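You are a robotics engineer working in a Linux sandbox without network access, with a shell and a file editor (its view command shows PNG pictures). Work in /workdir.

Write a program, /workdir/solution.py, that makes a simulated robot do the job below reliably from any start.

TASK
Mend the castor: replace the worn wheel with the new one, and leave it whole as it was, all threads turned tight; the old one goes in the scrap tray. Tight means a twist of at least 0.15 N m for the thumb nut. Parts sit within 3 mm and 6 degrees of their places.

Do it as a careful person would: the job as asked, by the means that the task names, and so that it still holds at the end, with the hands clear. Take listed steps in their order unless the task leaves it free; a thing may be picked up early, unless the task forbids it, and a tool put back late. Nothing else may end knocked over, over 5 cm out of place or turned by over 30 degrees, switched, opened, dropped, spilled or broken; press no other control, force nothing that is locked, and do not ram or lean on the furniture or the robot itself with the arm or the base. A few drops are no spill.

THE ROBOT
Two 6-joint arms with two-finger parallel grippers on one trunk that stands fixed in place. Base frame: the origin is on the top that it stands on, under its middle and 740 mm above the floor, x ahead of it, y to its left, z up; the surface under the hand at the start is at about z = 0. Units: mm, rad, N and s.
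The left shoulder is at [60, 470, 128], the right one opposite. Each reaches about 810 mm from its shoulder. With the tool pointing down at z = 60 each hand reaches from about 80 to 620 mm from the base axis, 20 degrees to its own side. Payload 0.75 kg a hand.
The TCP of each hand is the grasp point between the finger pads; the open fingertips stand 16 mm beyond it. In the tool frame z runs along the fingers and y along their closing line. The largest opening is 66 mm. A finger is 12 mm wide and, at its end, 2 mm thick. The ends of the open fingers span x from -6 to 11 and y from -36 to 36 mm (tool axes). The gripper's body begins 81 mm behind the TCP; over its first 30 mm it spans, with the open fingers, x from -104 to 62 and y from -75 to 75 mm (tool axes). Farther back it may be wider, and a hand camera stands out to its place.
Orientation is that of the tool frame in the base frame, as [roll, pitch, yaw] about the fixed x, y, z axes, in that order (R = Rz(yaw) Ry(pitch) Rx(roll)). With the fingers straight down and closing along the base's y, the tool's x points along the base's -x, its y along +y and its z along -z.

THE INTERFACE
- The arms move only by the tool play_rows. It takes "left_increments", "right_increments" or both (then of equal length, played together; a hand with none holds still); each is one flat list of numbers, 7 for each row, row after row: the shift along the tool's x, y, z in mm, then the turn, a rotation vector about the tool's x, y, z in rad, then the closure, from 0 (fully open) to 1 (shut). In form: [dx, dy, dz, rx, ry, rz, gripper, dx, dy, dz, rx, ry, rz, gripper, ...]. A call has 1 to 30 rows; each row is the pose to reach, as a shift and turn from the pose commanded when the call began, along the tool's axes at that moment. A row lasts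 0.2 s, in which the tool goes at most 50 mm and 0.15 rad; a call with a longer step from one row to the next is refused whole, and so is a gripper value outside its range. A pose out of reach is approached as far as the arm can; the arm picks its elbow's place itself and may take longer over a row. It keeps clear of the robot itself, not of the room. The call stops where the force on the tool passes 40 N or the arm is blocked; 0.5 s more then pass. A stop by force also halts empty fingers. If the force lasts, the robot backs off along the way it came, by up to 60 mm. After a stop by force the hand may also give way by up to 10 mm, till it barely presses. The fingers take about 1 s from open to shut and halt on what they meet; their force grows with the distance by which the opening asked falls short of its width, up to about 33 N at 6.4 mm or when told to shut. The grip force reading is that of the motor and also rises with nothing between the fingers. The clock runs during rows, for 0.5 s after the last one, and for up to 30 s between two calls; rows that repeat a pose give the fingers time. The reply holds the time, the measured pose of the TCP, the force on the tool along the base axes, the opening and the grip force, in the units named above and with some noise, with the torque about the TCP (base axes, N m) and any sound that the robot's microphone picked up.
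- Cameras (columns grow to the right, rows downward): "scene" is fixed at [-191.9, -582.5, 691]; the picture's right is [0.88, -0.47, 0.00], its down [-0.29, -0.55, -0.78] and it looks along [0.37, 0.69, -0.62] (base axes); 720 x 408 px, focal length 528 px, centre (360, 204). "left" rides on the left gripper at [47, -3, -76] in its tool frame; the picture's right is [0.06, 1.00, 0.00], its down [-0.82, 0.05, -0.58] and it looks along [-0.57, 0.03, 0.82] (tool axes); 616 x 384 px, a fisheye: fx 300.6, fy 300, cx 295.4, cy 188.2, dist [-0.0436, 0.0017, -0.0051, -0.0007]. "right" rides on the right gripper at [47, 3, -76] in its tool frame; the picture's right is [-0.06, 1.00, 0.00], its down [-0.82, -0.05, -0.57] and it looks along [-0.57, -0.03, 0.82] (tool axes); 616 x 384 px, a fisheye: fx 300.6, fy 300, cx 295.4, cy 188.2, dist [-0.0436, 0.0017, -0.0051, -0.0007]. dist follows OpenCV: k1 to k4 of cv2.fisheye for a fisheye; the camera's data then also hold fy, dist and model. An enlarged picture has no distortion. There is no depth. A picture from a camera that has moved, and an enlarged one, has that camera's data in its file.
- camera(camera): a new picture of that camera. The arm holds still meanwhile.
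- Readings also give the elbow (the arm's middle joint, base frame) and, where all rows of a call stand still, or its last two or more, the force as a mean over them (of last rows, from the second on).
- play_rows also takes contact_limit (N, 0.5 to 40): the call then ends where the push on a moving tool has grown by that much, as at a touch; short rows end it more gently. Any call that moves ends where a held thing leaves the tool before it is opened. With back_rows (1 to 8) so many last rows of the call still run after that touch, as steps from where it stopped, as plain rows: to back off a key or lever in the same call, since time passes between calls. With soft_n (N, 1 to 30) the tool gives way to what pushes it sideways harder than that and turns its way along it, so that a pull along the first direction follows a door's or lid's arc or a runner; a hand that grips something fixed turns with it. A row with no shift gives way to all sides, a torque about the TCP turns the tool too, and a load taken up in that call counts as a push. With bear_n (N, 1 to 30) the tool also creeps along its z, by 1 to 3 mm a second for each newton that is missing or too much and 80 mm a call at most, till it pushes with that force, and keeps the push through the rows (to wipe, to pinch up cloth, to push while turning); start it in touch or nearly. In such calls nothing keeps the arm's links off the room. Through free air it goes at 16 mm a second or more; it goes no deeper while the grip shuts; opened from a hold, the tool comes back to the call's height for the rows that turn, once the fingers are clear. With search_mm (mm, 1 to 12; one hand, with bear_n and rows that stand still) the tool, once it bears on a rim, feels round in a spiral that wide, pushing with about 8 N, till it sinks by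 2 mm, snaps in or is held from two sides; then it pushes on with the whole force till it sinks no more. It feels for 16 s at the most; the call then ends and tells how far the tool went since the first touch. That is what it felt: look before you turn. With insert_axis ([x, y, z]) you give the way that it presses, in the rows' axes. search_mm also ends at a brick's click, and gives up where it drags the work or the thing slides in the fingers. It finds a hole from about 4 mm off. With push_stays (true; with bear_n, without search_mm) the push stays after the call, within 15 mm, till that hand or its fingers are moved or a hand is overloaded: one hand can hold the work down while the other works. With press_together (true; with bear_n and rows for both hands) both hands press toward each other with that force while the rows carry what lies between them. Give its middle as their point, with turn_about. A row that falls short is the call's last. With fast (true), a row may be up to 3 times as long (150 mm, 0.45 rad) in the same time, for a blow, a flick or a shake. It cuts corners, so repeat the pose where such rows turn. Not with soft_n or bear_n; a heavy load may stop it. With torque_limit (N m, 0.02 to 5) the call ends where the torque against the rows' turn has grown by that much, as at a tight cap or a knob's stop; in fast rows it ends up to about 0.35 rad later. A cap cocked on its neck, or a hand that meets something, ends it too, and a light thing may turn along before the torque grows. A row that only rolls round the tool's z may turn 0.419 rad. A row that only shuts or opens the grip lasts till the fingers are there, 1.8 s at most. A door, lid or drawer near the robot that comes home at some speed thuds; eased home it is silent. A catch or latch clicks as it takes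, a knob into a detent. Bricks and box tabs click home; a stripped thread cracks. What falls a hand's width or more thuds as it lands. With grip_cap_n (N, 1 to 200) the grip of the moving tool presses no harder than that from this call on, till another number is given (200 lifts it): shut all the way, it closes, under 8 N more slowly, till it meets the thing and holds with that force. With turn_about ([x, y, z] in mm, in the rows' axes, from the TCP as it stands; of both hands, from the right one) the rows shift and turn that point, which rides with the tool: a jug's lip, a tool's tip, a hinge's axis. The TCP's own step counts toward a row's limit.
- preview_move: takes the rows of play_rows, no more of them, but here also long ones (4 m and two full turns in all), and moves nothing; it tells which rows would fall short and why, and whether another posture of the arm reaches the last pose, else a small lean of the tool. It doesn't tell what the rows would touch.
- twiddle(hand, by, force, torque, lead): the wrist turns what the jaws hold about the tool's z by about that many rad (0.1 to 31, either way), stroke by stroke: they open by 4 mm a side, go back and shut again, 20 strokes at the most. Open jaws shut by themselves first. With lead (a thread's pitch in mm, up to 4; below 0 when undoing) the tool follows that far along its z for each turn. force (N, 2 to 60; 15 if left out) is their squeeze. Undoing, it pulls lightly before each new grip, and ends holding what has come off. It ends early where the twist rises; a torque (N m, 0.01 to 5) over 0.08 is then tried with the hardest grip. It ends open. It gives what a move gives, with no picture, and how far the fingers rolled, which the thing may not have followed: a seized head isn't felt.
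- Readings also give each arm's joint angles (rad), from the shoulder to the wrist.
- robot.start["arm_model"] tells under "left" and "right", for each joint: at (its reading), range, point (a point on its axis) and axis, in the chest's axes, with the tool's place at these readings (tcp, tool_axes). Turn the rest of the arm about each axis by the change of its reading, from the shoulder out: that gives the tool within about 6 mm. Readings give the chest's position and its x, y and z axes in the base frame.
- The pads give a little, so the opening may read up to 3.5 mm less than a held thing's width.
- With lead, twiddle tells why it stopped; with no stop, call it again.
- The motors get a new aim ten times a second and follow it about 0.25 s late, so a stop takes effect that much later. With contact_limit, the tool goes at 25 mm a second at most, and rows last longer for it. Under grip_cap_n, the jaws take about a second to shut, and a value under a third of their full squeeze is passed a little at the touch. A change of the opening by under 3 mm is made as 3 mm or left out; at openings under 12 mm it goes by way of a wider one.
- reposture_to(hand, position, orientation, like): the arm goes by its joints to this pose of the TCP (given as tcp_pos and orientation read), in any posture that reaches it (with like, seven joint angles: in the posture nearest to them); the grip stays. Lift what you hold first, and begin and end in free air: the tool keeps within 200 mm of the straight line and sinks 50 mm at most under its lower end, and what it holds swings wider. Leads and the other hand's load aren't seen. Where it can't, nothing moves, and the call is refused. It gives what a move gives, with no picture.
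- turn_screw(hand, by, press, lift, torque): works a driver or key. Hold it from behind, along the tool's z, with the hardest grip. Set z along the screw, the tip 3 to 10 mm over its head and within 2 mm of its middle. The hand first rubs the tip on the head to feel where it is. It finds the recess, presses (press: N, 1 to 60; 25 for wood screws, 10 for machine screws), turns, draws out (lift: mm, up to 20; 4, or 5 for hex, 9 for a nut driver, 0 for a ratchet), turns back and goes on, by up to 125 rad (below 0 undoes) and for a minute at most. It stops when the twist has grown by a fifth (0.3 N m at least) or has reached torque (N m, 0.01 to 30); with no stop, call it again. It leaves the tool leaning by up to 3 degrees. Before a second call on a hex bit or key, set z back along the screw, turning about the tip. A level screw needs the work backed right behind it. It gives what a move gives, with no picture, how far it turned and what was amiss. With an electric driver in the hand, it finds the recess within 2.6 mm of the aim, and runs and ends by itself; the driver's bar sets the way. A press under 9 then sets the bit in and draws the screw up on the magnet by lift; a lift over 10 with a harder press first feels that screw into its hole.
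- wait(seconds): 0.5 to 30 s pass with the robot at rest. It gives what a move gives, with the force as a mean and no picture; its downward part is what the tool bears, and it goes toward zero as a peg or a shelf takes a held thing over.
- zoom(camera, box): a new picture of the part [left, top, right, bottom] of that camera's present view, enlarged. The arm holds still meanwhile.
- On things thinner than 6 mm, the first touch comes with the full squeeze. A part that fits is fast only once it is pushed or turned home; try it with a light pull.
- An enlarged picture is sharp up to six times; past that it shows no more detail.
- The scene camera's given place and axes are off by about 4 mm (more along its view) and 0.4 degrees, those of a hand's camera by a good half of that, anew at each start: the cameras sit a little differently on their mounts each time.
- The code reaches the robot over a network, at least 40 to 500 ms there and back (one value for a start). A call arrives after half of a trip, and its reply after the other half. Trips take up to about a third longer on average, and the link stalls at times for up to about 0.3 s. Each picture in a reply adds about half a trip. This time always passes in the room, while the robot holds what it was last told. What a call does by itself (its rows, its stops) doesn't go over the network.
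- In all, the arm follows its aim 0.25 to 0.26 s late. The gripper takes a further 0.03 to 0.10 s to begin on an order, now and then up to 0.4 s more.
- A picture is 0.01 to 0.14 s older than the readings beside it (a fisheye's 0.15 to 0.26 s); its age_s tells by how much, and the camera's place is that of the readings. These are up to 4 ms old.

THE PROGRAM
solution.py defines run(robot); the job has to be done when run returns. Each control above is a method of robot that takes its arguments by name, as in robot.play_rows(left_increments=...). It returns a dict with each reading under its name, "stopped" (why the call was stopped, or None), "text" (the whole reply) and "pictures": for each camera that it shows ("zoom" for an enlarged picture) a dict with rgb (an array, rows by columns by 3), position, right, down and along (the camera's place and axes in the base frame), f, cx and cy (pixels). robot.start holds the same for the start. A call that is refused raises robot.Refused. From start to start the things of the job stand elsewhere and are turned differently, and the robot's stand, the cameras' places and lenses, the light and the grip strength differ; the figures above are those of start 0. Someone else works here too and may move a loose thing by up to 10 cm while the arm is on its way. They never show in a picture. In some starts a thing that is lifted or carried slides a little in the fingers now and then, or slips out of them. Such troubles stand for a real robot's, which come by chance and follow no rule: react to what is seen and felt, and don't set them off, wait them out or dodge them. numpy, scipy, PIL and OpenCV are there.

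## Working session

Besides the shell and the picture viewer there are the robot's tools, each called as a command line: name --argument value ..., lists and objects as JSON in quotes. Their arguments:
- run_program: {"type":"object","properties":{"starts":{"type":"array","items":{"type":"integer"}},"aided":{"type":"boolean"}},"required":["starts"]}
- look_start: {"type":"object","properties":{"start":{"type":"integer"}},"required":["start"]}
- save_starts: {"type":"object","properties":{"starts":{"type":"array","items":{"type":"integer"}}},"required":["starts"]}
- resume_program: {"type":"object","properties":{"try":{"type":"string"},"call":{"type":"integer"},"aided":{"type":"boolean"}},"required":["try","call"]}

Start 0 reads:
time_s: 0.0
left_tcp_pos: [269.1, 105.5, 292.3]
left_orientation: [3.128, -0.007, 3.138]
left_wrist_force: [-0.3, 1.5, -0.2]
left_moment: [0.0, 0.04, 0.01]
left_gripper_width: 66.0
left_grip_force: 0.0
left_joint angles: [1.051, 0.271, 0.0, 0.993, 0.0, 1.894, 1.047]
left_elbow: [128.0, 351.0, 401.0]
right_tcp_pos: [333.0, -116.6, 258.7]
right_orientation: [-3.13, -0.009, -3.133]
right_wrist_force: [-0.4, 1.1, 0.0]
right_moment: [0.03, -0.03, 0.0]
right_gripper_width: 66.0
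right_grip_force: 0.1
right_joint angles: [0.913, 0.344, 0.0, 0.998, 0.0, 1.813, 0.904]
right_elbow: [156.1, -346.0, 389.8]
chest position: [0.0, 0.1, 128.0]
chest axes: [[1.0, 0.0004, 0.0], [-0.0004, 1.0, 0.0], [0.0, 0.0, 1.0]]
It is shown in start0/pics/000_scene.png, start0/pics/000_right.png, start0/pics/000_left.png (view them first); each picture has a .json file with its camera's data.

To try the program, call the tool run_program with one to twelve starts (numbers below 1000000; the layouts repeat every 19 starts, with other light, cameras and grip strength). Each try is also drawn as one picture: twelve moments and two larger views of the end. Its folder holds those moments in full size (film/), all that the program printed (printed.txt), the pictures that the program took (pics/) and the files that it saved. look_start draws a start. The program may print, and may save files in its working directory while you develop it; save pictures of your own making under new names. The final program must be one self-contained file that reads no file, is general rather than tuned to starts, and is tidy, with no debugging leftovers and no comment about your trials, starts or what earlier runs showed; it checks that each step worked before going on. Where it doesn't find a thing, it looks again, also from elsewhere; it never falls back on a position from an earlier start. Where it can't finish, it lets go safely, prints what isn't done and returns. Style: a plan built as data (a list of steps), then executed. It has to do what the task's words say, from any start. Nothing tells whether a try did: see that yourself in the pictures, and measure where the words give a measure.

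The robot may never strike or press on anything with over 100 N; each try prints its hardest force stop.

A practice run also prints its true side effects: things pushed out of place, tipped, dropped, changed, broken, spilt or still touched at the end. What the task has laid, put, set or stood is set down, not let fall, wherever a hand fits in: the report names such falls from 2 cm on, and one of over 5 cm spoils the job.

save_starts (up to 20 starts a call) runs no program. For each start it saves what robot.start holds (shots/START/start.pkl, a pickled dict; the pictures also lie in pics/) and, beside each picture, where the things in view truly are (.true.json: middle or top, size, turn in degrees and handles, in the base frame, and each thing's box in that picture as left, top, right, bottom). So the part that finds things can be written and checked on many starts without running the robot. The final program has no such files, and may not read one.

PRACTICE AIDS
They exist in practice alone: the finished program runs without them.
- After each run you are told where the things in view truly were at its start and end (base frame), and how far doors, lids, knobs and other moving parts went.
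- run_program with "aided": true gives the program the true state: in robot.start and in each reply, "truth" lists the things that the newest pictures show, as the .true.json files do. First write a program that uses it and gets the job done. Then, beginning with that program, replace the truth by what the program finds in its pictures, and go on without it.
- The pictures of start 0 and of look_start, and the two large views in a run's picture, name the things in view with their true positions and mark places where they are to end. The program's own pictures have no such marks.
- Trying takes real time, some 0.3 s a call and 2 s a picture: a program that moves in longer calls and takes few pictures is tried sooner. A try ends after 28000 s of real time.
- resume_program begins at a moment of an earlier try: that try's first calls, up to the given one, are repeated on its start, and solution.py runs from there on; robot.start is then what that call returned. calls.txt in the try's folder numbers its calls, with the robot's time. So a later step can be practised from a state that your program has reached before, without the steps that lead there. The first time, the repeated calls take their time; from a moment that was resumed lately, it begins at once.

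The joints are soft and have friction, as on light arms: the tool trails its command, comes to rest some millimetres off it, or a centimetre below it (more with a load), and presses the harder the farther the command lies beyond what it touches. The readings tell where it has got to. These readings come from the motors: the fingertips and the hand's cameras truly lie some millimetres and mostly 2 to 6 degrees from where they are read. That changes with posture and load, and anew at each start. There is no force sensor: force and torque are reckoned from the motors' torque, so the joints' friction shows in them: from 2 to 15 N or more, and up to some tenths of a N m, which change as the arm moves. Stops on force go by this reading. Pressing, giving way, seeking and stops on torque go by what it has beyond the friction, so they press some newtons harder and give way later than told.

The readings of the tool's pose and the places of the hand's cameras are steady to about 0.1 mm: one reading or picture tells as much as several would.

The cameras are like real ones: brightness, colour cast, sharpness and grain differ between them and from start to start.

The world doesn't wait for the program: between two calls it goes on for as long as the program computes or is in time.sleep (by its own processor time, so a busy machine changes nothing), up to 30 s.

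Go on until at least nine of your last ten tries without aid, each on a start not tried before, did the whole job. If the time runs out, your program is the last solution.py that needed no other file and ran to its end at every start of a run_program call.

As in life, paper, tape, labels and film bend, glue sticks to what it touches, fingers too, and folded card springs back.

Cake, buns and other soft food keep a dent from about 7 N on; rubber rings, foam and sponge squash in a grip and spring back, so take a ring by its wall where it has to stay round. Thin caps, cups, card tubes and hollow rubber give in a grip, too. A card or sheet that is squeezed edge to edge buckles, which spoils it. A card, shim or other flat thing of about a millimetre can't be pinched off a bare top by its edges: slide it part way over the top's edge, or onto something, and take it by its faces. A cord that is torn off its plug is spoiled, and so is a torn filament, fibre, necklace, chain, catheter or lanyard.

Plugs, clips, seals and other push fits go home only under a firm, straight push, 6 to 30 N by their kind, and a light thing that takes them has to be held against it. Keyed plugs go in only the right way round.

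```bash
cd /workdir; ls -laR . | head -50; for f in start0/pics/*.json; do echo $f; cat $f; echo; done; nproc; free -g; python3 -c "import cv2, scipy, numpy, sys; print(cv2.__version__, scipy.__version__, numpy.__version__, sys.version)"; pip list 2>/dev/null
```

```text
.:
total 16
drwxr-xr-x  4 agent agent 4096 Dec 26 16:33 .
drwxr-xr-x 22 root  root  4096 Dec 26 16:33 ..
drwxr-xr-x  2 agent agent 4096 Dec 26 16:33 pics
drwxr-xr-x  3 agent agent 4096 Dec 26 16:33 start0

./pics:
total 8
drwxr-xr-x 2 agent agent 4096 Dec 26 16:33 .
drwxr-xr-x 4 agent agent 4096 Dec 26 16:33 ..

./start0:
total 12
drwxr-xr-x 3 agent agent 4096 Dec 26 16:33 .
drwxr-xr-x 4 agent agent 4096 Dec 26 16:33 ..
drwxr-xr-x 2 agent agent 4096 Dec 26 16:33 pics

./start0/pics:
total 1024
drwxr-xr-x 2 agent agent   4096 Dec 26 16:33 .
drwxr-xr-x 3 agent agent   4096 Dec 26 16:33 ..
-rw-r--r-- 1 agent agent    273 Jan  1  1970 000_left.json
-rw-r--r-- 1 agent agent 344508 Jan  1  1970 000_left.png
-rw-r--r-- 1 agent agent    275 Jan  1  1970 000_right.json
-rw-r--r-- 1 agent agent 254235 Jan  1  1970 000_right.png
-rw-r--r-- 1 agent agent    196 Jan  1  1970 000_scene.json
-rw-r--r-- 1 agent agent 417827 Jan  1  1970 000_scene.png
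start0/pics/000_left.json
{"position": [222.1, 102.1, 368.6], "right": [-0.0566, 0.9983, 0.0157], "down": [0.8211, 0.0376, 0.5696], "along": [0.5679, 0.0451, -0.8218], "f": 300.6, "cx": 295.4, "cy": 188.2, "fy": 300.0, "dist": [-0.0436, 0.0017, -0.0051, -0.0007], "model": "fisheye", "age_s": 0.198}
start0/pics/000_right.json
{"position": [286.8, -112.5, 334.8], "right": [0.0522, 0.9986, -0.0105], "down": [0.8225, -0.037, 0.5674], "along": [0.5663, -0.0382, -0.8233], "f": 300.6, "cx": 295.4, "cy": 188.2, "fy": 300.0, "dist": [-0.0436, 0.0017, -0.0051, -0.0007], "model": "fisheye", "age_s": 0.246}
start0/pics/000_scene.json
{"position": [-191.9, -582.5, 691.0], "right": [0.8807, -0.4738, 0.0], "down": [-0.2943, -0.547, -0.7837], "along": [0.3713, 0.6902, -0.6211], "f": 527.7, "cx": 360.0, "cy": 204.0, "age_s": 0.128}
2
               total        used        free      shared  buff/cache   available
Mem:               3           0           3           0           0           3
Swap:              0           0           0
4.12.0 1.16.1 2.3.5 3.13.15 (main, Aug  5 2026, 12:25:43) [GCC 15.3.0]
```

View /workdir/start0/pics/000_scene.png

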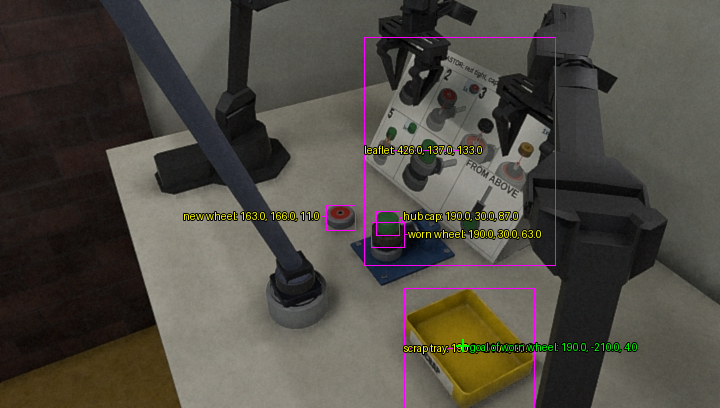

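View /workdir/start0/pics/000_right.png

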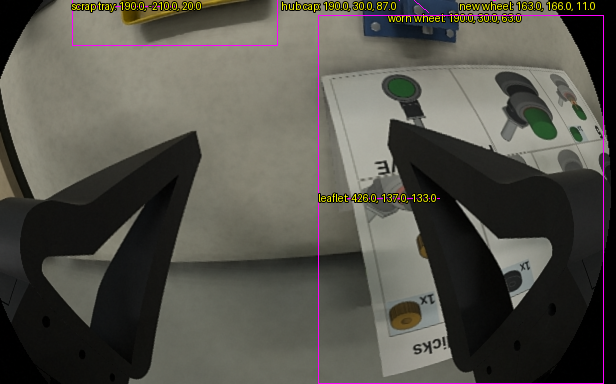

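View /workdir/start0/pics/000_left.png

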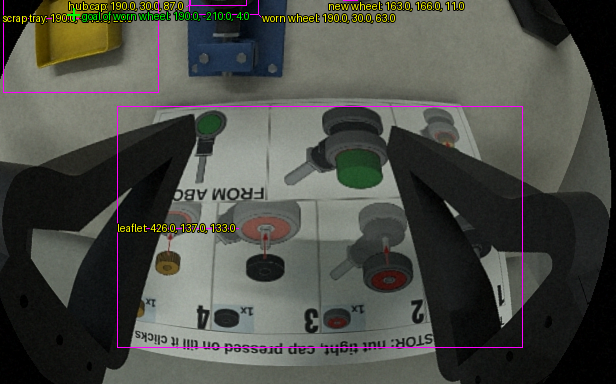

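save_starts --starts '[0,1,2,3,4,5,6,7,8,9,10,11,12,13,14,15,16,17,18]'

```text
shots/0: start.pkl, pics/000_scene.true.json, pics/000_right.true.json, pics/000_left.true.json
shots/1: start.pkl, pics/000_scene.true.json, pics/000_right.true.json, pics/000_left.true.json
shots/2: start.pkl, pics/000_scene.true.json, pics/000_right.true.json, pics/000_left.true.json
shots/3: start.pkl, pics/000_scene.true.json, pics/000_right.true.json, pics/000_left.true.json
shots/4: start.pkl, pics/000_scene.true.json, pics/000_right.true.json, pics/000_left.true.json
shots/5: start.pkl, pics/000_scene.true.json, pics/000_right.true.json, pics/000_left.true.json
shots/6: start.pkl, pics/000_scene.true.json, pics/000_right.true.json, pics/000_left.true.json
shots/7: start.pkl, pics/000_scene.true.json, pics/000_right.true.json, pics/000_left.true.json
shots/8: start.pkl, pics/000_scene.true.json, pics/000_right.true.json, pics/000_left.true.json
shots/9: start.pkl, pics/000_scene.true.json, pics/000_right.true.json, pics/000_left.true.json
shots/10: start.pkl, pics/000_scene.true.json, pics/000_right.true.json, pics/000_left.true.json
shots/11: start.pkl, pics/000_scene.true.json, pics/000_right.true.json, pics/000_left.true.json
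shots/12: start.pkl, pics/000_scene.true.json, pics/000_right.true.json, pics/000_left.true.json
shots/13: start.pkl, pics/000_scene.true.json, pics/000_right.true.json, pics/000_left.true.json
shots/14: start.pkl, pics/000_scene.true.json, pics/000_right.true.json, pics/000_left.true.json
shots/15: start.pkl, pics/000_scene.true.json, pics/000_right.true.json, pics/000_left.true.json
shots/16: start.pkl, pics/000_scene.true.json, pics/000_right.true.json, pics/000_left.true.json
shots/17: start.pkl, pics/000_scene.true.json, pics/000_right.true.json, pics/000_left.true.json
shots/18: start.pkl, pics/000_scene.true.json, pics/000_right.true.json, pics/000_left.true.json
```

look_start --start 1

```text
time_s: 0.0
left_tcp_pos: [323.2, 141.5, 258.6]
left_orientation: [3.129, -0.011, 3.136]
left_wrist_force: [-0.6, 0.6, 0.5]
left_moment: [0.06, 0.04, 0.0]
left_gripper_width: 66.0
left_grip_force: 0.0
left_joint angles: [0.895, 0.239, 0.0, 1.154, 0.002, 1.765, 0.888]
left_elbow: [141.1, 368.8, 405.1]
right_tcp_pos: [340.3, -94.5, 258.1]
right_orientation: [-3.129, -0.01, -3.136]
right_wrist_force: [0.1, -0.7, 0.2]
right_moment: [0.03, -0.02, -0.04]
right_gripper_width: 66.0
right_grip_force: 0.1
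right_joint angles: [0.929, 0.45, 0.0, 0.831, 0.002, 1.878, 0.923]
right_elbow: [170.1, -321.9, 372.1]
chest position: [-0.0, -0.0, 128.1]
chest axes: [[1.0, 0.0, 0.0], [0.0, 1.0, 0.0], [0.0, 0.0, 1.0]]
pictures: runs/002_start1/pics/000_scene.png, runs/002_start1/pics/000_right.png, runs/002_start1/pics/000_left.png
```

```bash
cd /workdir; cat shots/0/pics/000_scene.true.json; echo; python3 -c "
import pickle
d=pickle.load(open('shots/0/start.pkl','rb'))
for k,v in d.items():
    if k=='pictures':
        for c,p in v.items(): print(c,{a:(b.shape if a=='rgb' else b) for a,b in p.items()})
    else: print(k,repr(v))
"
python3 - <<'E'
import json
for s in range(19):
    d=json.load(open(f'/workdir/shots/{s}/pics/000_scene.true.json'))
    print(s, d if s==-1 else '')
    it = d if isinstance(d,list) else d.get('things',d)
    for t in it:
        print('   ',{k:v for k,v in t.items() if k!='box'} if isinstance(t,dict) else (t,it[t]))
E
```

```text
{"time_s": 0.0, "things": [{"name": "new wheel", "centre": [163.0, 166.0, 11.0], "size": [58.0, 57.0, 22.0], "yaw": 142.0, "tilt": 0, "foot_top_z": [0.0, 22.0], "box": [326, 205, 355, 230]}, {"name": "hub cap", "centre": [190.0, 30.0, 87.0], "size": [40.0, 38.0, 25.0], "yaw": -90.0, "tilt": 0, "foot_top_z": [75.0, 100.0], "box": [376, 211, 399, 235]}, {"name": "worn wheel", "centre": [190.0, 30.0, 63.0], "size": [58.0, 57.0, 22.0], "yaw": -90.0, "tilt": 0, "foot_top_z": [52.0, 74.0], "box": [371, 222, 404, 247]}, {"name": "scrap tray", "top": [190.0, -210.0, 4.0], "size": [144.0, 114.0], "yaw": -90.0}, {"name": "leaflet", "centre": [426.0, 137.0, 133.0], "size": [420.0, 193.0, 265.0], "yaw": -84.0, "tilt": 0, "foot_top_z": [0.0, 265.0], "box": [364, 37, 555, 265]}, {"name": "scrap tray", "centre": [190.0, -210.0, 20.0], "size":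 [160.0, 130.0, 40.0], "yaw": -90.0, "tilt": 0, "foot_top_z": [0.0, 40.0], "box": [404, 288, 534, 408]}]}
stopped None
text 'time_s: 0.0\nleft_tcp_pos: [269.1, 105.5, 292.3]\nleft_orientation: [3.128, -0.007, 3.138]\nleft_wrist_force: [-0.3, 1.5, -0.2]\nleft_moment: [0.0, 0.04, 0.01]\nleft_gripper_width: 66.0\nleft_grip_force: 0.0\nleft_joint angles: [1.051, 0.271, 0.0, 0.993, 0.0, 1.894, 1.047]\nleft_elbow: [128.0, 351.0, 401.0]\nright_tcp_pos: [333.0, -116.6, 258.7]\nright_orientation: [-3.13, -0.009, -3.133]\nright_wrist_force: [-0.4, 1.1, 0.0]\nright_moment: [0.03, -0.03, 0.0]\nright_gripper_width: 66.0\nright_grip_force: 0.1\nright_joint angles: [0.913, 0.344, 0.0, 0.998, 0.0, 1.813, 0.904]\nright_elbow: [156.1, -346.0, 389.8]\nchest position: [0.0, 0.1, 128.0]\nchest axes: [[1.0, 0.0004, 0.0], [-0.0004, 1.0, 0.0], [0.0, 0.0, 1.0]]'
time_s 0.0
left_tcp_pos [269.1, 105.5, 292.3]
left_orientation [3.128, -0.007, 3.138]
left_wrist_force [-0.3, 1.5, -0.2]
left_moment [0.0, 0.04, 0.01]
left_gripper_width 66.0
left_grip_force 0.0
left_joint angles [1.051, 0.271, 0.0, 0.993, 0.0, 1.894, 1.047]
left_elbow [128.0, 351.0, 401.0]
right_tcp_pos [333.0, -116.6, 258.7]
right_orientation [-3.13, -0.009, -3.133]
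right_wrist_force [-0.4, 1.1, 0.0]
right_moment [0.03, -0.03, 0.0]
right_gripper_width 66.0
right_grip_force 0.1
right_joint angles [0.913, 0.344, 0.0, 0.998, 0.0, 1.813, 0.904]
right_elbow [156.1, -346.0, 389.8]
chest position [0.0, 0.1, 128.0]
chest axes [[1.0, 0.0004, 0.0], [-0.0004, 1.0, 0.0], [0.0, 0.0, 1.0]]
scene {'position': array([-191.9, -582.5,  691. ]), 'right': array([ 0.8807, -0.4738,  0.    ]), 'down': array([-0.2943, -0.547 , -0.7837]), 'along': array([ 0.3713,  0.6902, -0.6211]), 'f': 527.7, 'cx': 360.0, 'cy': 204.0, 'age_s': 0.128, 'rgb': (408, 720, 3)}
right {'position': array([ 286.8, -112.5,  334.8]), 'right': array([ 0.0522,  0.9986, -0.0105]), 'down': array([ 0.8225, -0.037 ,  0.5674]), 'along': array([ 0.5663, -0.0382, -0.8233]), 'f': 300.6, 'cx': 295.4, 'cy': 188.2, 'fy': 300.0, 'dist': array([-0.0436,  0.0017, -0.0051, -0.0007]), 'model': 'fisheye', 'age_s': 0.246, 'rgb': (384, 616, 3)}
left {'position': array([222.1, 102.1, 368.6]), 'right': array([-0.0566,  0.9983,  0.0157]), 'down': array([0.8211, 0.0376, 0.5696]), 'along': array([ 0.5679,  0.0451, -0.8218]), 'f': 300.6, 'cx': 295.4, 'cy': 188.2, 'fy': 300.0, 'dist': array([-0.0436,  0.0017, -0.0051, -0.0007]), 'model': 'fisheye', 'age_s': 0.198, 'rgb': (384, 616, 3)}
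arm_model {'left': {'at': [1.05069, 0.27018, 0.0, 0.99292, -0.00035, 1.89438, 1.0465], 'range': [[-3.05433, 3.05433], [-1.81514, 1.22173], [0.0, 0.0], [0.03491, 3.10669], [-3.05433, 3.05433], [-1.8326, 2.19911], [-3.05433, 3.05433]], 'point': [[60.0, 470.0, -48.0], [60.0, 470.0, 0.0], [60.0, 470.0, 0.0], [128.3, 350.7, 273.3], [223.1, 185.3, 333.9], [270.4, 102.6, 364.1], [269.6, 104.1, 259.4]], 'axis': [[0.0, 0.0, -1.0], [0.8677, 0.497, 0.0], [0.0, 0.0, 0.0], [0.8677, 0.497, 0.0], [-0.4737, 0.827, -0.3029], [0.8677, 0.4971, 0.0004], [0.0075, -0.0139, 0.9999]], 'slides': [False, False, False, False, False, False, False], 'tcp': [269.0, 105.4, 164.4], 'tool_axes': [[-1.0, 0.0032, 0.0068], [0.0033, 0.9999, 0.0139], [-0.0067, 0.0139, -0.9999]]}, 'right': {'at': [0.91298, 0.34348, 0.0, 0.99903, 0.00052, 1.8141, 0.90478], 'range': [[-3.05433, 3.05433], [-1.81514, 1.22173], [0.0, 0.0], [0.03491, 3.10669], [-3.05433, 3.05433], [-1.8326, 2.19911], [-3.05433, 3.05433]], 'point': [[60.0, -470.0, -48.0], [60.0, -470.0, 0.0], [60.0, -470.0, 0.0], [156.0, -345.7, 262.5], [275.1, -191.5, 307.7], [334.7, -114.4, 330.4], [333.7, -115.6, 225.6]], 'axis': [[0.0, 0.0, 1.0], [-0.7914, 0.6114, 0.0], [0.0, 0.0, 0.0], [-0.7914, 0.6114, 0.0], [0.5955, 0.7708, 0.2264], [-0.7914, 0.6113, 0.0005], [-0.0095, -0.0115, -0.9999]], 'slides': [False, False, False, False, False, False, False], 'tcp': [332.9, -116.7, 130.7], 'tool_axes': [[-0.9999, -0.0075, 0.0088], [-0.0076, 0.9999, -0.0114], [-0.0087, -0.0115, -0.9999]]}}
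0 
    {'name': 'new wheel', 'centre': [163.0, 166.0, 11.0], 'size': [58.0, 57.0, 22.0], 'yaw': 142.0, 'tilt': 0, 'foot_top_z': [0.0, 22.0]}
    {'name': 'hub cap', 'centre': [190.0, 30.0, 87.0], 'size': [40.0, 38.0, 25.0], 'yaw': -90.0, 'tilt': 0, 'foot_top_z': [75.0, 100.0]}
    {'name': 'worn wheel', 'centre': [190.0, 30.0, 63.0], 'size': [58.0, 57.0, 22.0], 'yaw': -90.0, 'tilt': 0, 'foot_top_z': [52.0, 74.0]}
    {'name': 'scrap tray', 'top': [190.0, -210.0, 4.0], 'size': [144.0, 114.0], 'yaw': -90.0}
    {'name': 'leaflet', 'centre': [426.0, 137.0, 133.0], 'size': [420.0, 193.0, 265.0], 'yaw': -84.0, 'tilt': 0, 'foot_top_z': [0.0, 265.0]}
    {'name': 'scrap tray', 'centre': [190.0, -210.0, 20.0], 'size': [160.0, 130.0, 40.0], 'yaw': -90.0, 'tilt': 0, 'foot_top_z': [0.0, 40.0]}
1 
    {'name': 'new wheel', 'centre': [191.0, 199.0, 11.0], 'size': [58.0, 57.0, 22.0], 'yaw': 28.0, 'tilt': 0, 'foot_top_z': [0.0, 22.0]}
    {'name': 'hub cap', 'centre': [140.0, 30.0, 87.0], 'size': [40.0, 38.0, 25.0], 'yaw': -90.0, 'tilt': 0, 'foot_top_z': [75.0, 100.0]}
    {'name': 'worn wheel', 'centre': [140.0, 30.0, 63.0], 'size': [58.0, 57.0, 22.0], 'yaw': -90.0, 'tilt': 0, 'foot_top_z': [52.0, 74.0]}
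    {'name': 'scrap tray', 'top': [140.0, -210.0, 4.0], 'size': [144.0, 114.0], 'yaw': -90.0}
    {'name': 'leaflet', 'centre': [404.0, -36.0, 133.0], 'size': [420.0, 193.0, 265.0], 'yaw': -93.0, 'tilt': 0, 'foot_top_z': [0.0, 265.0]}
    {'name': 'scrap tray', 'centre': [140.0, -210.0, 20.0], 'size': [160.0, 130.0, 40.0], 'yaw': -90.0, 'tilt': 0, 'foot_top_z': [0.0, 40.0]}
2 
    {'name': 'new wheel', 'centre': [146.0, 274.0, 11.0], 'size': [58.0, 57.0, 22.0], 'yaw': 126.0, 'tilt': 0, 'foot_top_z': [0.0, 22.0]}
    {'name': 'hub cap', 'centre': [240.0, 80.0, 87.0], 'size': [40.0, 38.0, 25.0], 'yaw': -90.0, 'tilt': 0, 'foot_top_z': [75.0, 100.0]}
    {'name': 'worn wheel', 'centre': [240.0, 80.0, 63.0], 'size': [58.0, 57.0, 22.0], 'yaw': -90.0, 'tilt': 0, 'foot_top_z': [52.0, 74.0]}
    {'name': 'scrap tray', 'top': [240.0, -160.0, 4.0], 'size': [144.0, 114.0], 'yaw': -90.0}
    {'name': 'leaflet', 'centre': [488.0, 124.0, 133.0], 'size': [420.0, 193.0, 265.0], 'yaw': -90.0, 'tilt': 0, 'foot_top_z': [0.0, 265.0]}
    {'name': 'scrap tray', 'centre': [240.0, -160.0, 20.0], 'size': [160.0, 130.0, 40.0], 'yaw': -90.0, 'tilt': 0, 'foot_top_z': [0.0, 40.0]}
3 
    {'name': 'new wheel', 'centre': [212.0, 132.0, 11.0], 'size': [58.0, 57.0, 22.0], 'yaw': -49.0, 'tilt': 0, 'foot_top_z': [0.0, 22.0]}
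    {'name': 'hub cap', 'centre': [240.0, -20.0, 87.0], 'size': [40.0, 38.0, 25.0], 'yaw': -90.0, 'tilt': 0, 'foot_top_z': [75.0, 100.0]}
    {'name': 'worn wheel', 'centre': [240.0, -20.0, 63.0], 'size': [58.0, 57.0, 22.0], 'yaw': -90.0, 'tilt': 0, 'foot_top_z': [52.0, 74.0]}
    {'name': 'scrap tray', 'top': [240.0, -260.0, 4.0], 'size': [144.0, 114.0], 'yaw': -90.0}
    {'name': 'leaflet', 'centre': [497.0, 86.0, 133.0], 'size': [420.0, 193.0, 265.0], 'yaw': -77.0, 'tilt': 0, 'foot_top_z': [0.0, 265.0]}
    {'name': 'scrap tray', 'centre': [240.0, -260.0, 20.0], 'size': [160.0, 130.0, 40.0], 'yaw': -90.0, 'tilt': 0, 'foot_top_z': [0.0, 40.0]}
4 
    {'name': 'new wheel', 'centre': [122.0, -6.0, 11.0], 'size': [58.0, 57.0, 22.0], 'yaw': -5.0, 'tilt': 0, 'foot_top_z': [0.0, 22.0]}
    {'name': 'hub cap', 'centre': [240.0, -20.0, 87.0], 'size': [40.0, 38.0, 25.0], 'yaw': -90.0, 'tilt': 0, 'foot_top_z': [75.0, 100.0]}
    {'name': 'worn wheel', 'centre': [240.0, -20.0, 63.0], 'size': [58.0, 57.0, 22.0], 'yaw': -90.0, 'tilt': 0, 'foot_top_z': [52.0, 74.0]}
    {'name': 'scrap tray', 'top': [240.0, -260.0, 4.0], 'size': [144.0, 114.0], 'yaw': -90.0}
    {'name': 'scrap tray', 'centre': [240.0, -260.0, 20.0], 'size': [160.0, 130.0, 40.0], 'yaw': -90.0, 'tilt': 0, 'foot_top_z': [0.0, 40.0]}
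    {'name': 'leaflet', 'centre': [468.0, 103.0, 133.0], 'size': [420.0, 193.0, 265.0], 'yaw': -86.0, 'tilt': 0, 'foot_top_z': [0.0, 265.0]}
5 
    {'name': 'new wheel', 'centre': [177.0, 293.0, 11.0], 'size': [58.0, 57.0, 22.0], 'yaw': -165.0, 'tilt': 0, 'foot_top_z': [0.0, 22.0]}
    {'name': 'hub cap', 'centre': [90.0, 80.0, 87.0], 'size': [40.0, 38.0, 25.0], 'yaw': -90.0, 'tilt': 0, 'foot_top_z': [75.0, 100.0]}
    {'name': 'worn wheel', 'centre': [90.0, 80.0, 63.0], 'size': [58.0, 57.0, 22.0], 'yaw': -90.0, 'tilt': 0, 'foot_top_z': [52.0, 74.0]}
    {'name': 'scrap tray', 'top': [90.0, -160.0, 4.0], 'size': [144.0, 114.0], 'yaw': -90.0}
6 
    {'name': 'new wheel', 'centre': [124.0, 211.0, 11.0], 'size': [58.0, 57.0, 22.0], 'yaw': 132.0, 'tilt': 0, 'foot_top_z': [0.0, 22.0]}
    {'name': 'hub cap', 'centre': [140.0, 30.0, 87.0], 'size': [40.0, 38.0, 25.0], 'yaw': -90.0, 'tilt': 0, 'foot_top_z': [75.0, 100.0]}
    {'name': 'worn wheel', 'centre': [140.0, 30.0, 63.0], 'size': [58.0, 57.0, 22.0], 'yaw': -90.0, 'tilt': 0, 'foot_top_z': [52.0, 74.0]}
    {'name': 'scrap tray', 'top': [140.0, -210.0, 4.0], 'size': [144.0, 114.0], 'yaw': -90.0}
    {'name': 'leaflet', 'centre': [444.0, 54.0, 133.0], 'size': [420.0, 193.0, 265.0], 'yaw': -84.0, 'tilt': 0, 'foot_top_z': [0.0, 265.0]}
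    {'name': 'scrap tray', 'centre': [140.0, -210.0, 20.0], 'size': [160.0, 130.0, 40.0], 'yaw': -90.0, 'tilt': 0, 'foot_top_z': [0.0, 40.0]}
7 
    {'name': 'new wheel', 'centre': [31.0, 116.0, 11.0], 'size': [58.0, 57.0, 22.0], 'yaw': -52.0, 'tilt': 0, 'foot_top_z': [0.0, 22.0]}
    {'name': 'hub cap', 'centre': [140.0, 30.0, 87.0], 'size': [40.0, 38.0, 25.0], 'yaw': -90.0, 'tilt': 0, 'foot_top_z': [75.0, 100.0]}
    {'name': 'worn wheel', 'centre': [140.0, 30.0, 63.0], 'size': [58.0, 57.0, 22.0], 'yaw': -90.0, 'tilt': 0, 'foot_top_z': [52.0, 74.0]}
    {'name': 'scrap tray', 'top': [140.0, -210.0, 4.0], 'size': [144.0, 114.0], 'yaw': -90.0}
    {'name': 'leaflet', 'centre': [383.0, 57.0, 133.0], 'size': [420.0, 193.0, 265.0], 'yaw': -83.0, 'tilt': 0, 'foot_top_z': [0.0, 265.0]}
    {'name': 'scrap tray', 'centre': [140.0, -210.0, 20.0], 'size': [160.0, 130.0, 40.0], 'yaw': -90.0, 'tilt': 0, 'foot_top_z': [0.0, 40.0]}
8 
    {'name': 'new wheel', 'centre': [256.0, 67.0, 11.0], 'size': [58.0, 57.0, 22.0], 'yaw': 143.0, 'tilt': 0, 'foot_top_z': [0.0, 22.0]}
    {'name': 'hub cap', 'centre': [290.0, -120.0, 87.0], 'size': [40.0, 38.0, 25.0], 'yaw': -90.0, 'tilt': 0, 'foot_top_z': [75.0, 100.0]}
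    {'name': 'worn wheel', 'centre': [290.0, -120.0, 63.0], 'size': [58.0, 57.0, 22.0], 'yaw': -90.0, 'tilt': 0, 'foot_top_z': [52.0, 74.0]}
    {'name': 'scrap tray', 'top': [290.0, -360.0, 4.0], 'size': [144.0, 114.0], 'yaw': -90.0}
    {'name': 'scrap tray', 'centre': [290.0, -360.0, 20.0], 'size': [160.0, 130.0, 40.0], 'yaw': -90.0, 'tilt': 0, 'foot_top_z': [0.0, 40.0]}
    {'name': 'leaflet', 'centre': [568.0, -109.0, 133.0], 'size': [420.0, 193.0, 265.0], 'yaw': -86.0, 'tilt': 0, 'foot_top_z': [0.0, 265.0]}
9 
    {'name': 'new wheel', 'centre': [128.0, 192.0, 11.0], 'size': [58.0, 57.0, 22.0], 'yaw': 171.0, 'tilt': 0, 'foot_top_z': [0.0, 22.0]}
    {'name': 'hub cap', 'centre': [140.0, -20.0, 87.0], 'size': [40.0, 38.0, 25.0], 'yaw': -90.0, 'tilt': 0, 'foot_top_z': [75.0, 100.0]}
    {'name': 'worn wheel', 'centre': [140.0, -20.0, 63.0], 'size': [58.0, 57.0, 22.0], 'yaw': -90.0, 'tilt': 0, 'foot_top_z': [52.0, 74.0]}
    {'name': 'scrap tray', 'top': [140.0, -260.0, 4.0], 'size': [144.0, 114.0], 'yaw': -90.0}
    {'name': 'leaflet', 'centre': [388.0, -59.0, 133.0], 'size': [420.0, 193.0, 265.0], 'yaw': -83.0, 'tilt': 0, 'foot_top_z': [0.0, 265.0]}
    {'name': 'scrap tray', 'centre': [140.0, -260.0, 20.0], 'size': [160.0, 130.0, 40.0], 'yaw': -90.0, 'tilt': 0, 'foot_top_z': [0.0, 40.0]}
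10 
    {'name': 'new wheel', 'centre': [196.0, 232.0, 11.0], 'size': [58.0, 57.0, 22.0], 'yaw': -168.0, 'tilt': 0, 'foot_top_z': [0.0, 22.0]}
    {'name': 'hub cap', 'centre': [240.0, -20.0, 87.0], 'size': [40.0, 38.0, 25.0], 'yaw': -90.0, 'tilt': 0, 'foot_top_z': [75.0, 100.0]}
    {'name': 'worn wheel', 'centre': [240.0, -20.0, 63.0], 'size': [58.0, 57.0, 22.0], 'yaw': -90.0, 'tilt': 0, 'foot_top_z': [52.0, 74.0]}
    {'name': 'scrap tray', 'top': [240.0, -260.0, 4.0], 'size': [144.0, 114.0], 'yaw': -90.0}
    {'name': 'scrap tray', 'centre': [240.0, -260.0, 20.0], 'size': [160.0, 130.0, 40.0], 'yaw': -90.0, 'tilt': 0, 'foot_top_z': [0.0, 40.0]}
    {'name': 'leaflet', 'centre': [561.0, -37.0, 133.0], 'size': [420.0, 193.0, 265.0], 'yaw': -92.0, 'tilt': 0, 'foot_top_z': [0.0, 265.0]}
11 
    {'name': 'new wheel', 'centre': [193.0, 264.0, 11.0], 'size': [58.0, 57.0, 22.0], 'yaw': 133.0, 'tilt': 0, 'foot_top_z': [0.0, 22.0]}
    {'name': 'hub cap', 'centre': [190.0, -20.0, 87.0], 'size': [40.0, 38.0, 25.0], 'yaw': -90.0, 'tilt': 0, 'foot_top_z': [75.0, 100.0]}
    {'name': 'worn wheel', 'centre': [190.0, -20.0, 63.0], 'size': [58.0, 57.0, 22.0], 'yaw': -90.0, 'tilt': 0, 'foot_top_z': [52.0, 74.0]}
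    {'name': 'scrap tray', 'top': [190.0, -260.0, 4.0], 'size': [144.0, 114.0], 'yaw': -90.0}
    {'name': 'leaflet', 'centre': [459.0, 33.0, 133.0], 'size': [420.0, 193.0, 265.0], 'yaw': -94.0, 'tilt': 0, 'foot_top_z': [0.0, 265.0]}
    {'name': 'scrap tray', 'centre': [190.0, -260.0, 20.0], 'size': [160.0, 130.0, 40.0], 'yaw': -90.0, 'tilt': 0, 'foot_top_z': [0.0, 40.0]}
12 
    {'name': 'new wheel', 'centre': [325.0, 258.0, 11.0], 'size': [58.0, 57.0, 22.0], 'yaw': 136.0, 'tilt': 0, 'foot_top_z': [0.0, 22.0]}
    {'name': 'hub cap', 'centre': [290.0, 30.0, 87.0], 'size': [40.0, 38.0, 25.0], 'yaw': -90.0, 'tilt': 0, 'foot_top_z': [75.0, 100.0]}
    {'name': 'worn wheel', 'centre': [290.0, 30.0, 63.0], 'size': [58.0, 57.0, 22.0], 'yaw': -90.0, 'tilt': 0, 'foot_top_z': [52.0, 74.0]}
    {'name': 'scrap tray', 'top': [290.0, -210.0, 4.0], 'size': [144.0, 114.0], 'yaw': -90.0}
    {'name': 'leaflet', 'centre': [519.0, 115.0, 133.0], 'size': [420.0, 193.0, 265.0], 'yaw': -86.0, 'tilt': 0, 'foot_top_z': [0.0, 265.0]}
    {'name': 'scrap tray', 'centre': [290.0, -210.0, 20.0], 'size': [160.0, 130.0, 40.0], 'yaw': -90.0, 'tilt': 0, 'foot_top_z': [0.0, 40.0]}
13 
    {'name': 'new wheel', 'centre': [230.0, 228.0, 11.0], 'size': [58.0, 57.0, 22.0], 'yaw': -11.0, 'tilt': 0, 'foot_top_z': [0.0, 22.0]}
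    {'name': 'hub cap', 'centre': [190.0, 80.0, 87.0], 'size': [40.0, 38.0, 25.0], 'yaw': -90.0, 'tilt': 0, 'foot_top_z': [75.0, 100.0]}
    {'name': 'worn wheel', 'centre': [190.0, 80.0, 63.0], 'size': [58.0, 57.0, 22.0], 'yaw': -90.0, 'tilt': 0, 'foot_top_z': [52.0, 74.0]}
    {'name': 'scrap tray', 'top': [190.0, -160.0, 4.0], 'size': [144.0, 114.0], 'yaw': -90.0}
    {'name': 'leaflet', 'centre': [435.0, 183.0, 133.0], 'size': [420.0, 193.0, 265.0], 'yaw': -75.0, 'tilt': 0, 'foot_top_z': [0.0, 265.0]}
    {'name': 'scrap tray', 'centre': [190.0, -160.0, 20.0], 'size': [160.0, 130.0, 40.0], 'yaw': -90.0, 'tilt': 0, 'foot_top_z': [0.0, 40.0]}
14 
    {'name': 'new wheel', 'centre': [278.0, -69.0, 11.0], 'size': [58.0, 57.0, 22.0], 'yaw': -64.0, 'tilt': 0, 'foot_top_z': [0.0, 22.0]}
    {'name': 'hub cap', 'centre': [240.0, 30.0, 87.0], 'size': [40.0, 38.0, 25.0], 'yaw': -90.0, 'tilt': 0, 'foot_top_z': [75.0, 100.0]}
    {'name': 'worn wheel', 'centre': [240.0, 30.0, 63.0], 'size': [58.0, 57.0, 22.0], 'yaw': -90.0, 'tilt': 0, 'foot_top_z': [52.0, 74.0]}
    {'name': 'scrap tray', 'top': [240.0, -210.0, 4.0], 'size': [144.0, 114.0], 'yaw': -90.0}
    {'name': 'scrap tray', 'centre': [240.0, -210.0, 20.0], 'size': [160.0, 130.0, 40.0], 'yaw': -90.0, 'tilt': 0, 'foot_top_z': [0.0, 40.0]}
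    {'name': 'leaflet', 'centre': [527.0, -64.0, 133.0], 'size': [420.0, 193.0, 265.0], 'yaw': -99.0, 'tilt': 0, 'foot_top_z': [0.0, 265.0]}
15 
    {'name': 'new wheel', 'centre': [364.0, 126.0, 11.0], 'size': [58.0, 57.0, 22.0], 'yaw': 132.0, 'tilt': 0, 'foot_top_z': [0.0, 22.0]}
    {'name': 'hub cap', 'centre': [240.0, -20.0, 87.0], 'size': [40.0, 38.0, 25.0], 'yaw': -90.0, 'tilt': 0, 'foot_top_z': [75.0, 100.0]}
    {'name': 'worn wheel', 'centre': [240.0, -20.0, 63.0], 'size': [58.0, 57.0, 22.0], 'yaw': -90.0, 'tilt': 0, 'foot_top_z': [52.0, 74.0]}
    {'name': 'scrap tray', 'top': [240.0, -260.0, 4.0], 'size': [144.0, 114.0], 'yaw': -90.0}
    {'name': 'scrap tray', 'centre': [240.0, -260.0, 20.0], 'size': [160.0, 130.0, 40.0], 'yaw': -90.0, 'tilt': 0, 'foot_top_z': [0.0, 40.0]}
    {'name': 'leaflet', 'centre': [551.0, -58.0, 133.0], 'size': [420.0, 193.0, 265.0], 'yaw': -94.0, 'tilt': 0, 'foot_top_z': [0.0, 265.0]}
16 
    {'name': 'new wheel', 'centre': [229.0, 224.0, 11.0], 'size': [58.0, 57.0, 22.0], 'yaw': 57.0, 'tilt': 0, 'foot_top_z': [0.0, 22.0]}
    {'name': 'hub cap', 'centre': [140.0, 30.0, 87.0], 'size': [40.0, 38.0, 25.0], 'yaw': -90.0, 'tilt': 0, 'foot_top_z': [75.0, 100.0]}
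    {'name': 'worn wheel', 'centre': [140.0, 30.0, 63.0], 'size': [58.0, 57.0, 22.0], 'yaw': -90.0, 'tilt': 0, 'foot_top_z': [52.0, 74.0]}
    {'name': 'scrap tray', 'top': [140.0, -210.0, 4.0], 'size': [144.0, 114.0], 'yaw': -90.0}
    {'name': 'leaflet', 'centre': [448.0, -3.0, 133.0], 'size': [420.0, 193.0, 265.0], 'yaw': -93.0, 'tilt': 0, 'foot_top_z': [0.0, 265.0]}
    {'name': 'scrap tray', 'centre': [140.0, -210.0, 20.0], 'size': [160.0, 130.0, 40.0], 'yaw': -90.0, 'tilt': 0, 'foot_top_z': [0.0, 40.0]}
17 
    {'name': 'new wheel', 'centre': [194.0, 10.0, 11.0], 'size': [58.0, 57.0, 22.0], 'yaw': 54.0, 'tilt': 0, 'foot_top_z': [0.0, 22.0]}
    {'name': 'hub cap', 'centre': [290.0, -70.0, 87.0], 'size': [40.0, 38.0, 25.0], 'yaw': -90.0, 'tilt': 0, 'foot_top_z': [75.0, 100.0]}
    {'name': 'worn wheel', 'centre': [290.0, -70.0, 63.0], 'size': [58.0, 57.0, 22.0], 'yaw': -90.0, 'tilt': 0, 'foot_top_z': [52.0, 74.0]}
    {'name': 'scrap tray', 'top': [290.0, -310.0, 4.0], 'size': [144.0, 114.0], 'yaw': -90.0}
    {'name': 'scrap tray', 'centre': [290.0, -310.0, 20.0], 'size': [160.0, 130.0, 40.0], 'yaw': -90.0, 'tilt': 0, 'foot_top_z': [0.0, 40.0]}
    {'name': 'leaflet', 'centre': [568.0, -113.0, 133.0], 'size': [420.0, 193.0, 265.0], 'yaw': -77.0, 'tilt': 0, 'foot_top_z': [0.0, 265.0]}
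18 
    {'name': 'new wheel', 'centre': [293.0, 73.0, 11.0], 'size': [58.0, 57.0, 22.0], 'yaw': -154.0, 'tilt': 0, 'foot_top_z': [0.0, 22.0]}
    {'name': 'hub cap', 'centre': [240.0, -70.0, 87.0], 'size': [40.0, 38.0, 25.0], 'yaw': -90.0, 'tilt': 0, 'foot_top_z': [75.0, 100.0]}
    {'name': 'worn wheel', 'centre': [240.0, -70.0, 63.0], 'size': [58.0, 57.0, 22.0], 'yaw': -90.0, 'tilt': 0, 'foot_top_z': [52.0, 74.0]}
    {'name': 'scrap tray', 'top': [240.0, -310.0, 4.0], 'size': [144.0, 114.0], 'yaw': -90.0}
    {'name': 'scrap tray', 'centre': [240.0, -310.0, 20.0], 'size': [160.0, 130.0, 40.0], 'yaw': -90.0, 'tilt': 0, 'foot_top_z': [0.0, 40.0]}
    {'name': 'leaflet', 'centre': [516.0, -105.0, 133.0], 'size': [420.0, 193.0, 265.0], 'yaw': -79.0, 'tilt': 0, 'foot_top_z': [0.0, 265.0]}
```

```bash
cd /workdir; python3 - <<'E'
import pickle,numpy as np
from PIL import Image
ims=[pickle.load(open(f'shots/{s}/start.pkl','rb'))['pictures']['scene']['rgb'] for s in range(19)]
ims.append(ims[0]*0)
for k in range(0,20,10):
    pass
def sheet(l,c):
    rows=[np.hstack(l[i:i+c]) for i in range(0,len(l),c)]
    return np.vstack(rows)
import os
os.makedirs('v',exist_ok=True)
Image.fromarray(sheet(ims[0:6],2)).save('v/s0.png')
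Image.fromarray(sheet(ims[6:12],2)).save('v/s1.png')
Image.fromarray(sheet(ims[12:20],2)).save('v/s2.png')
E
```

```text
(no output)
```

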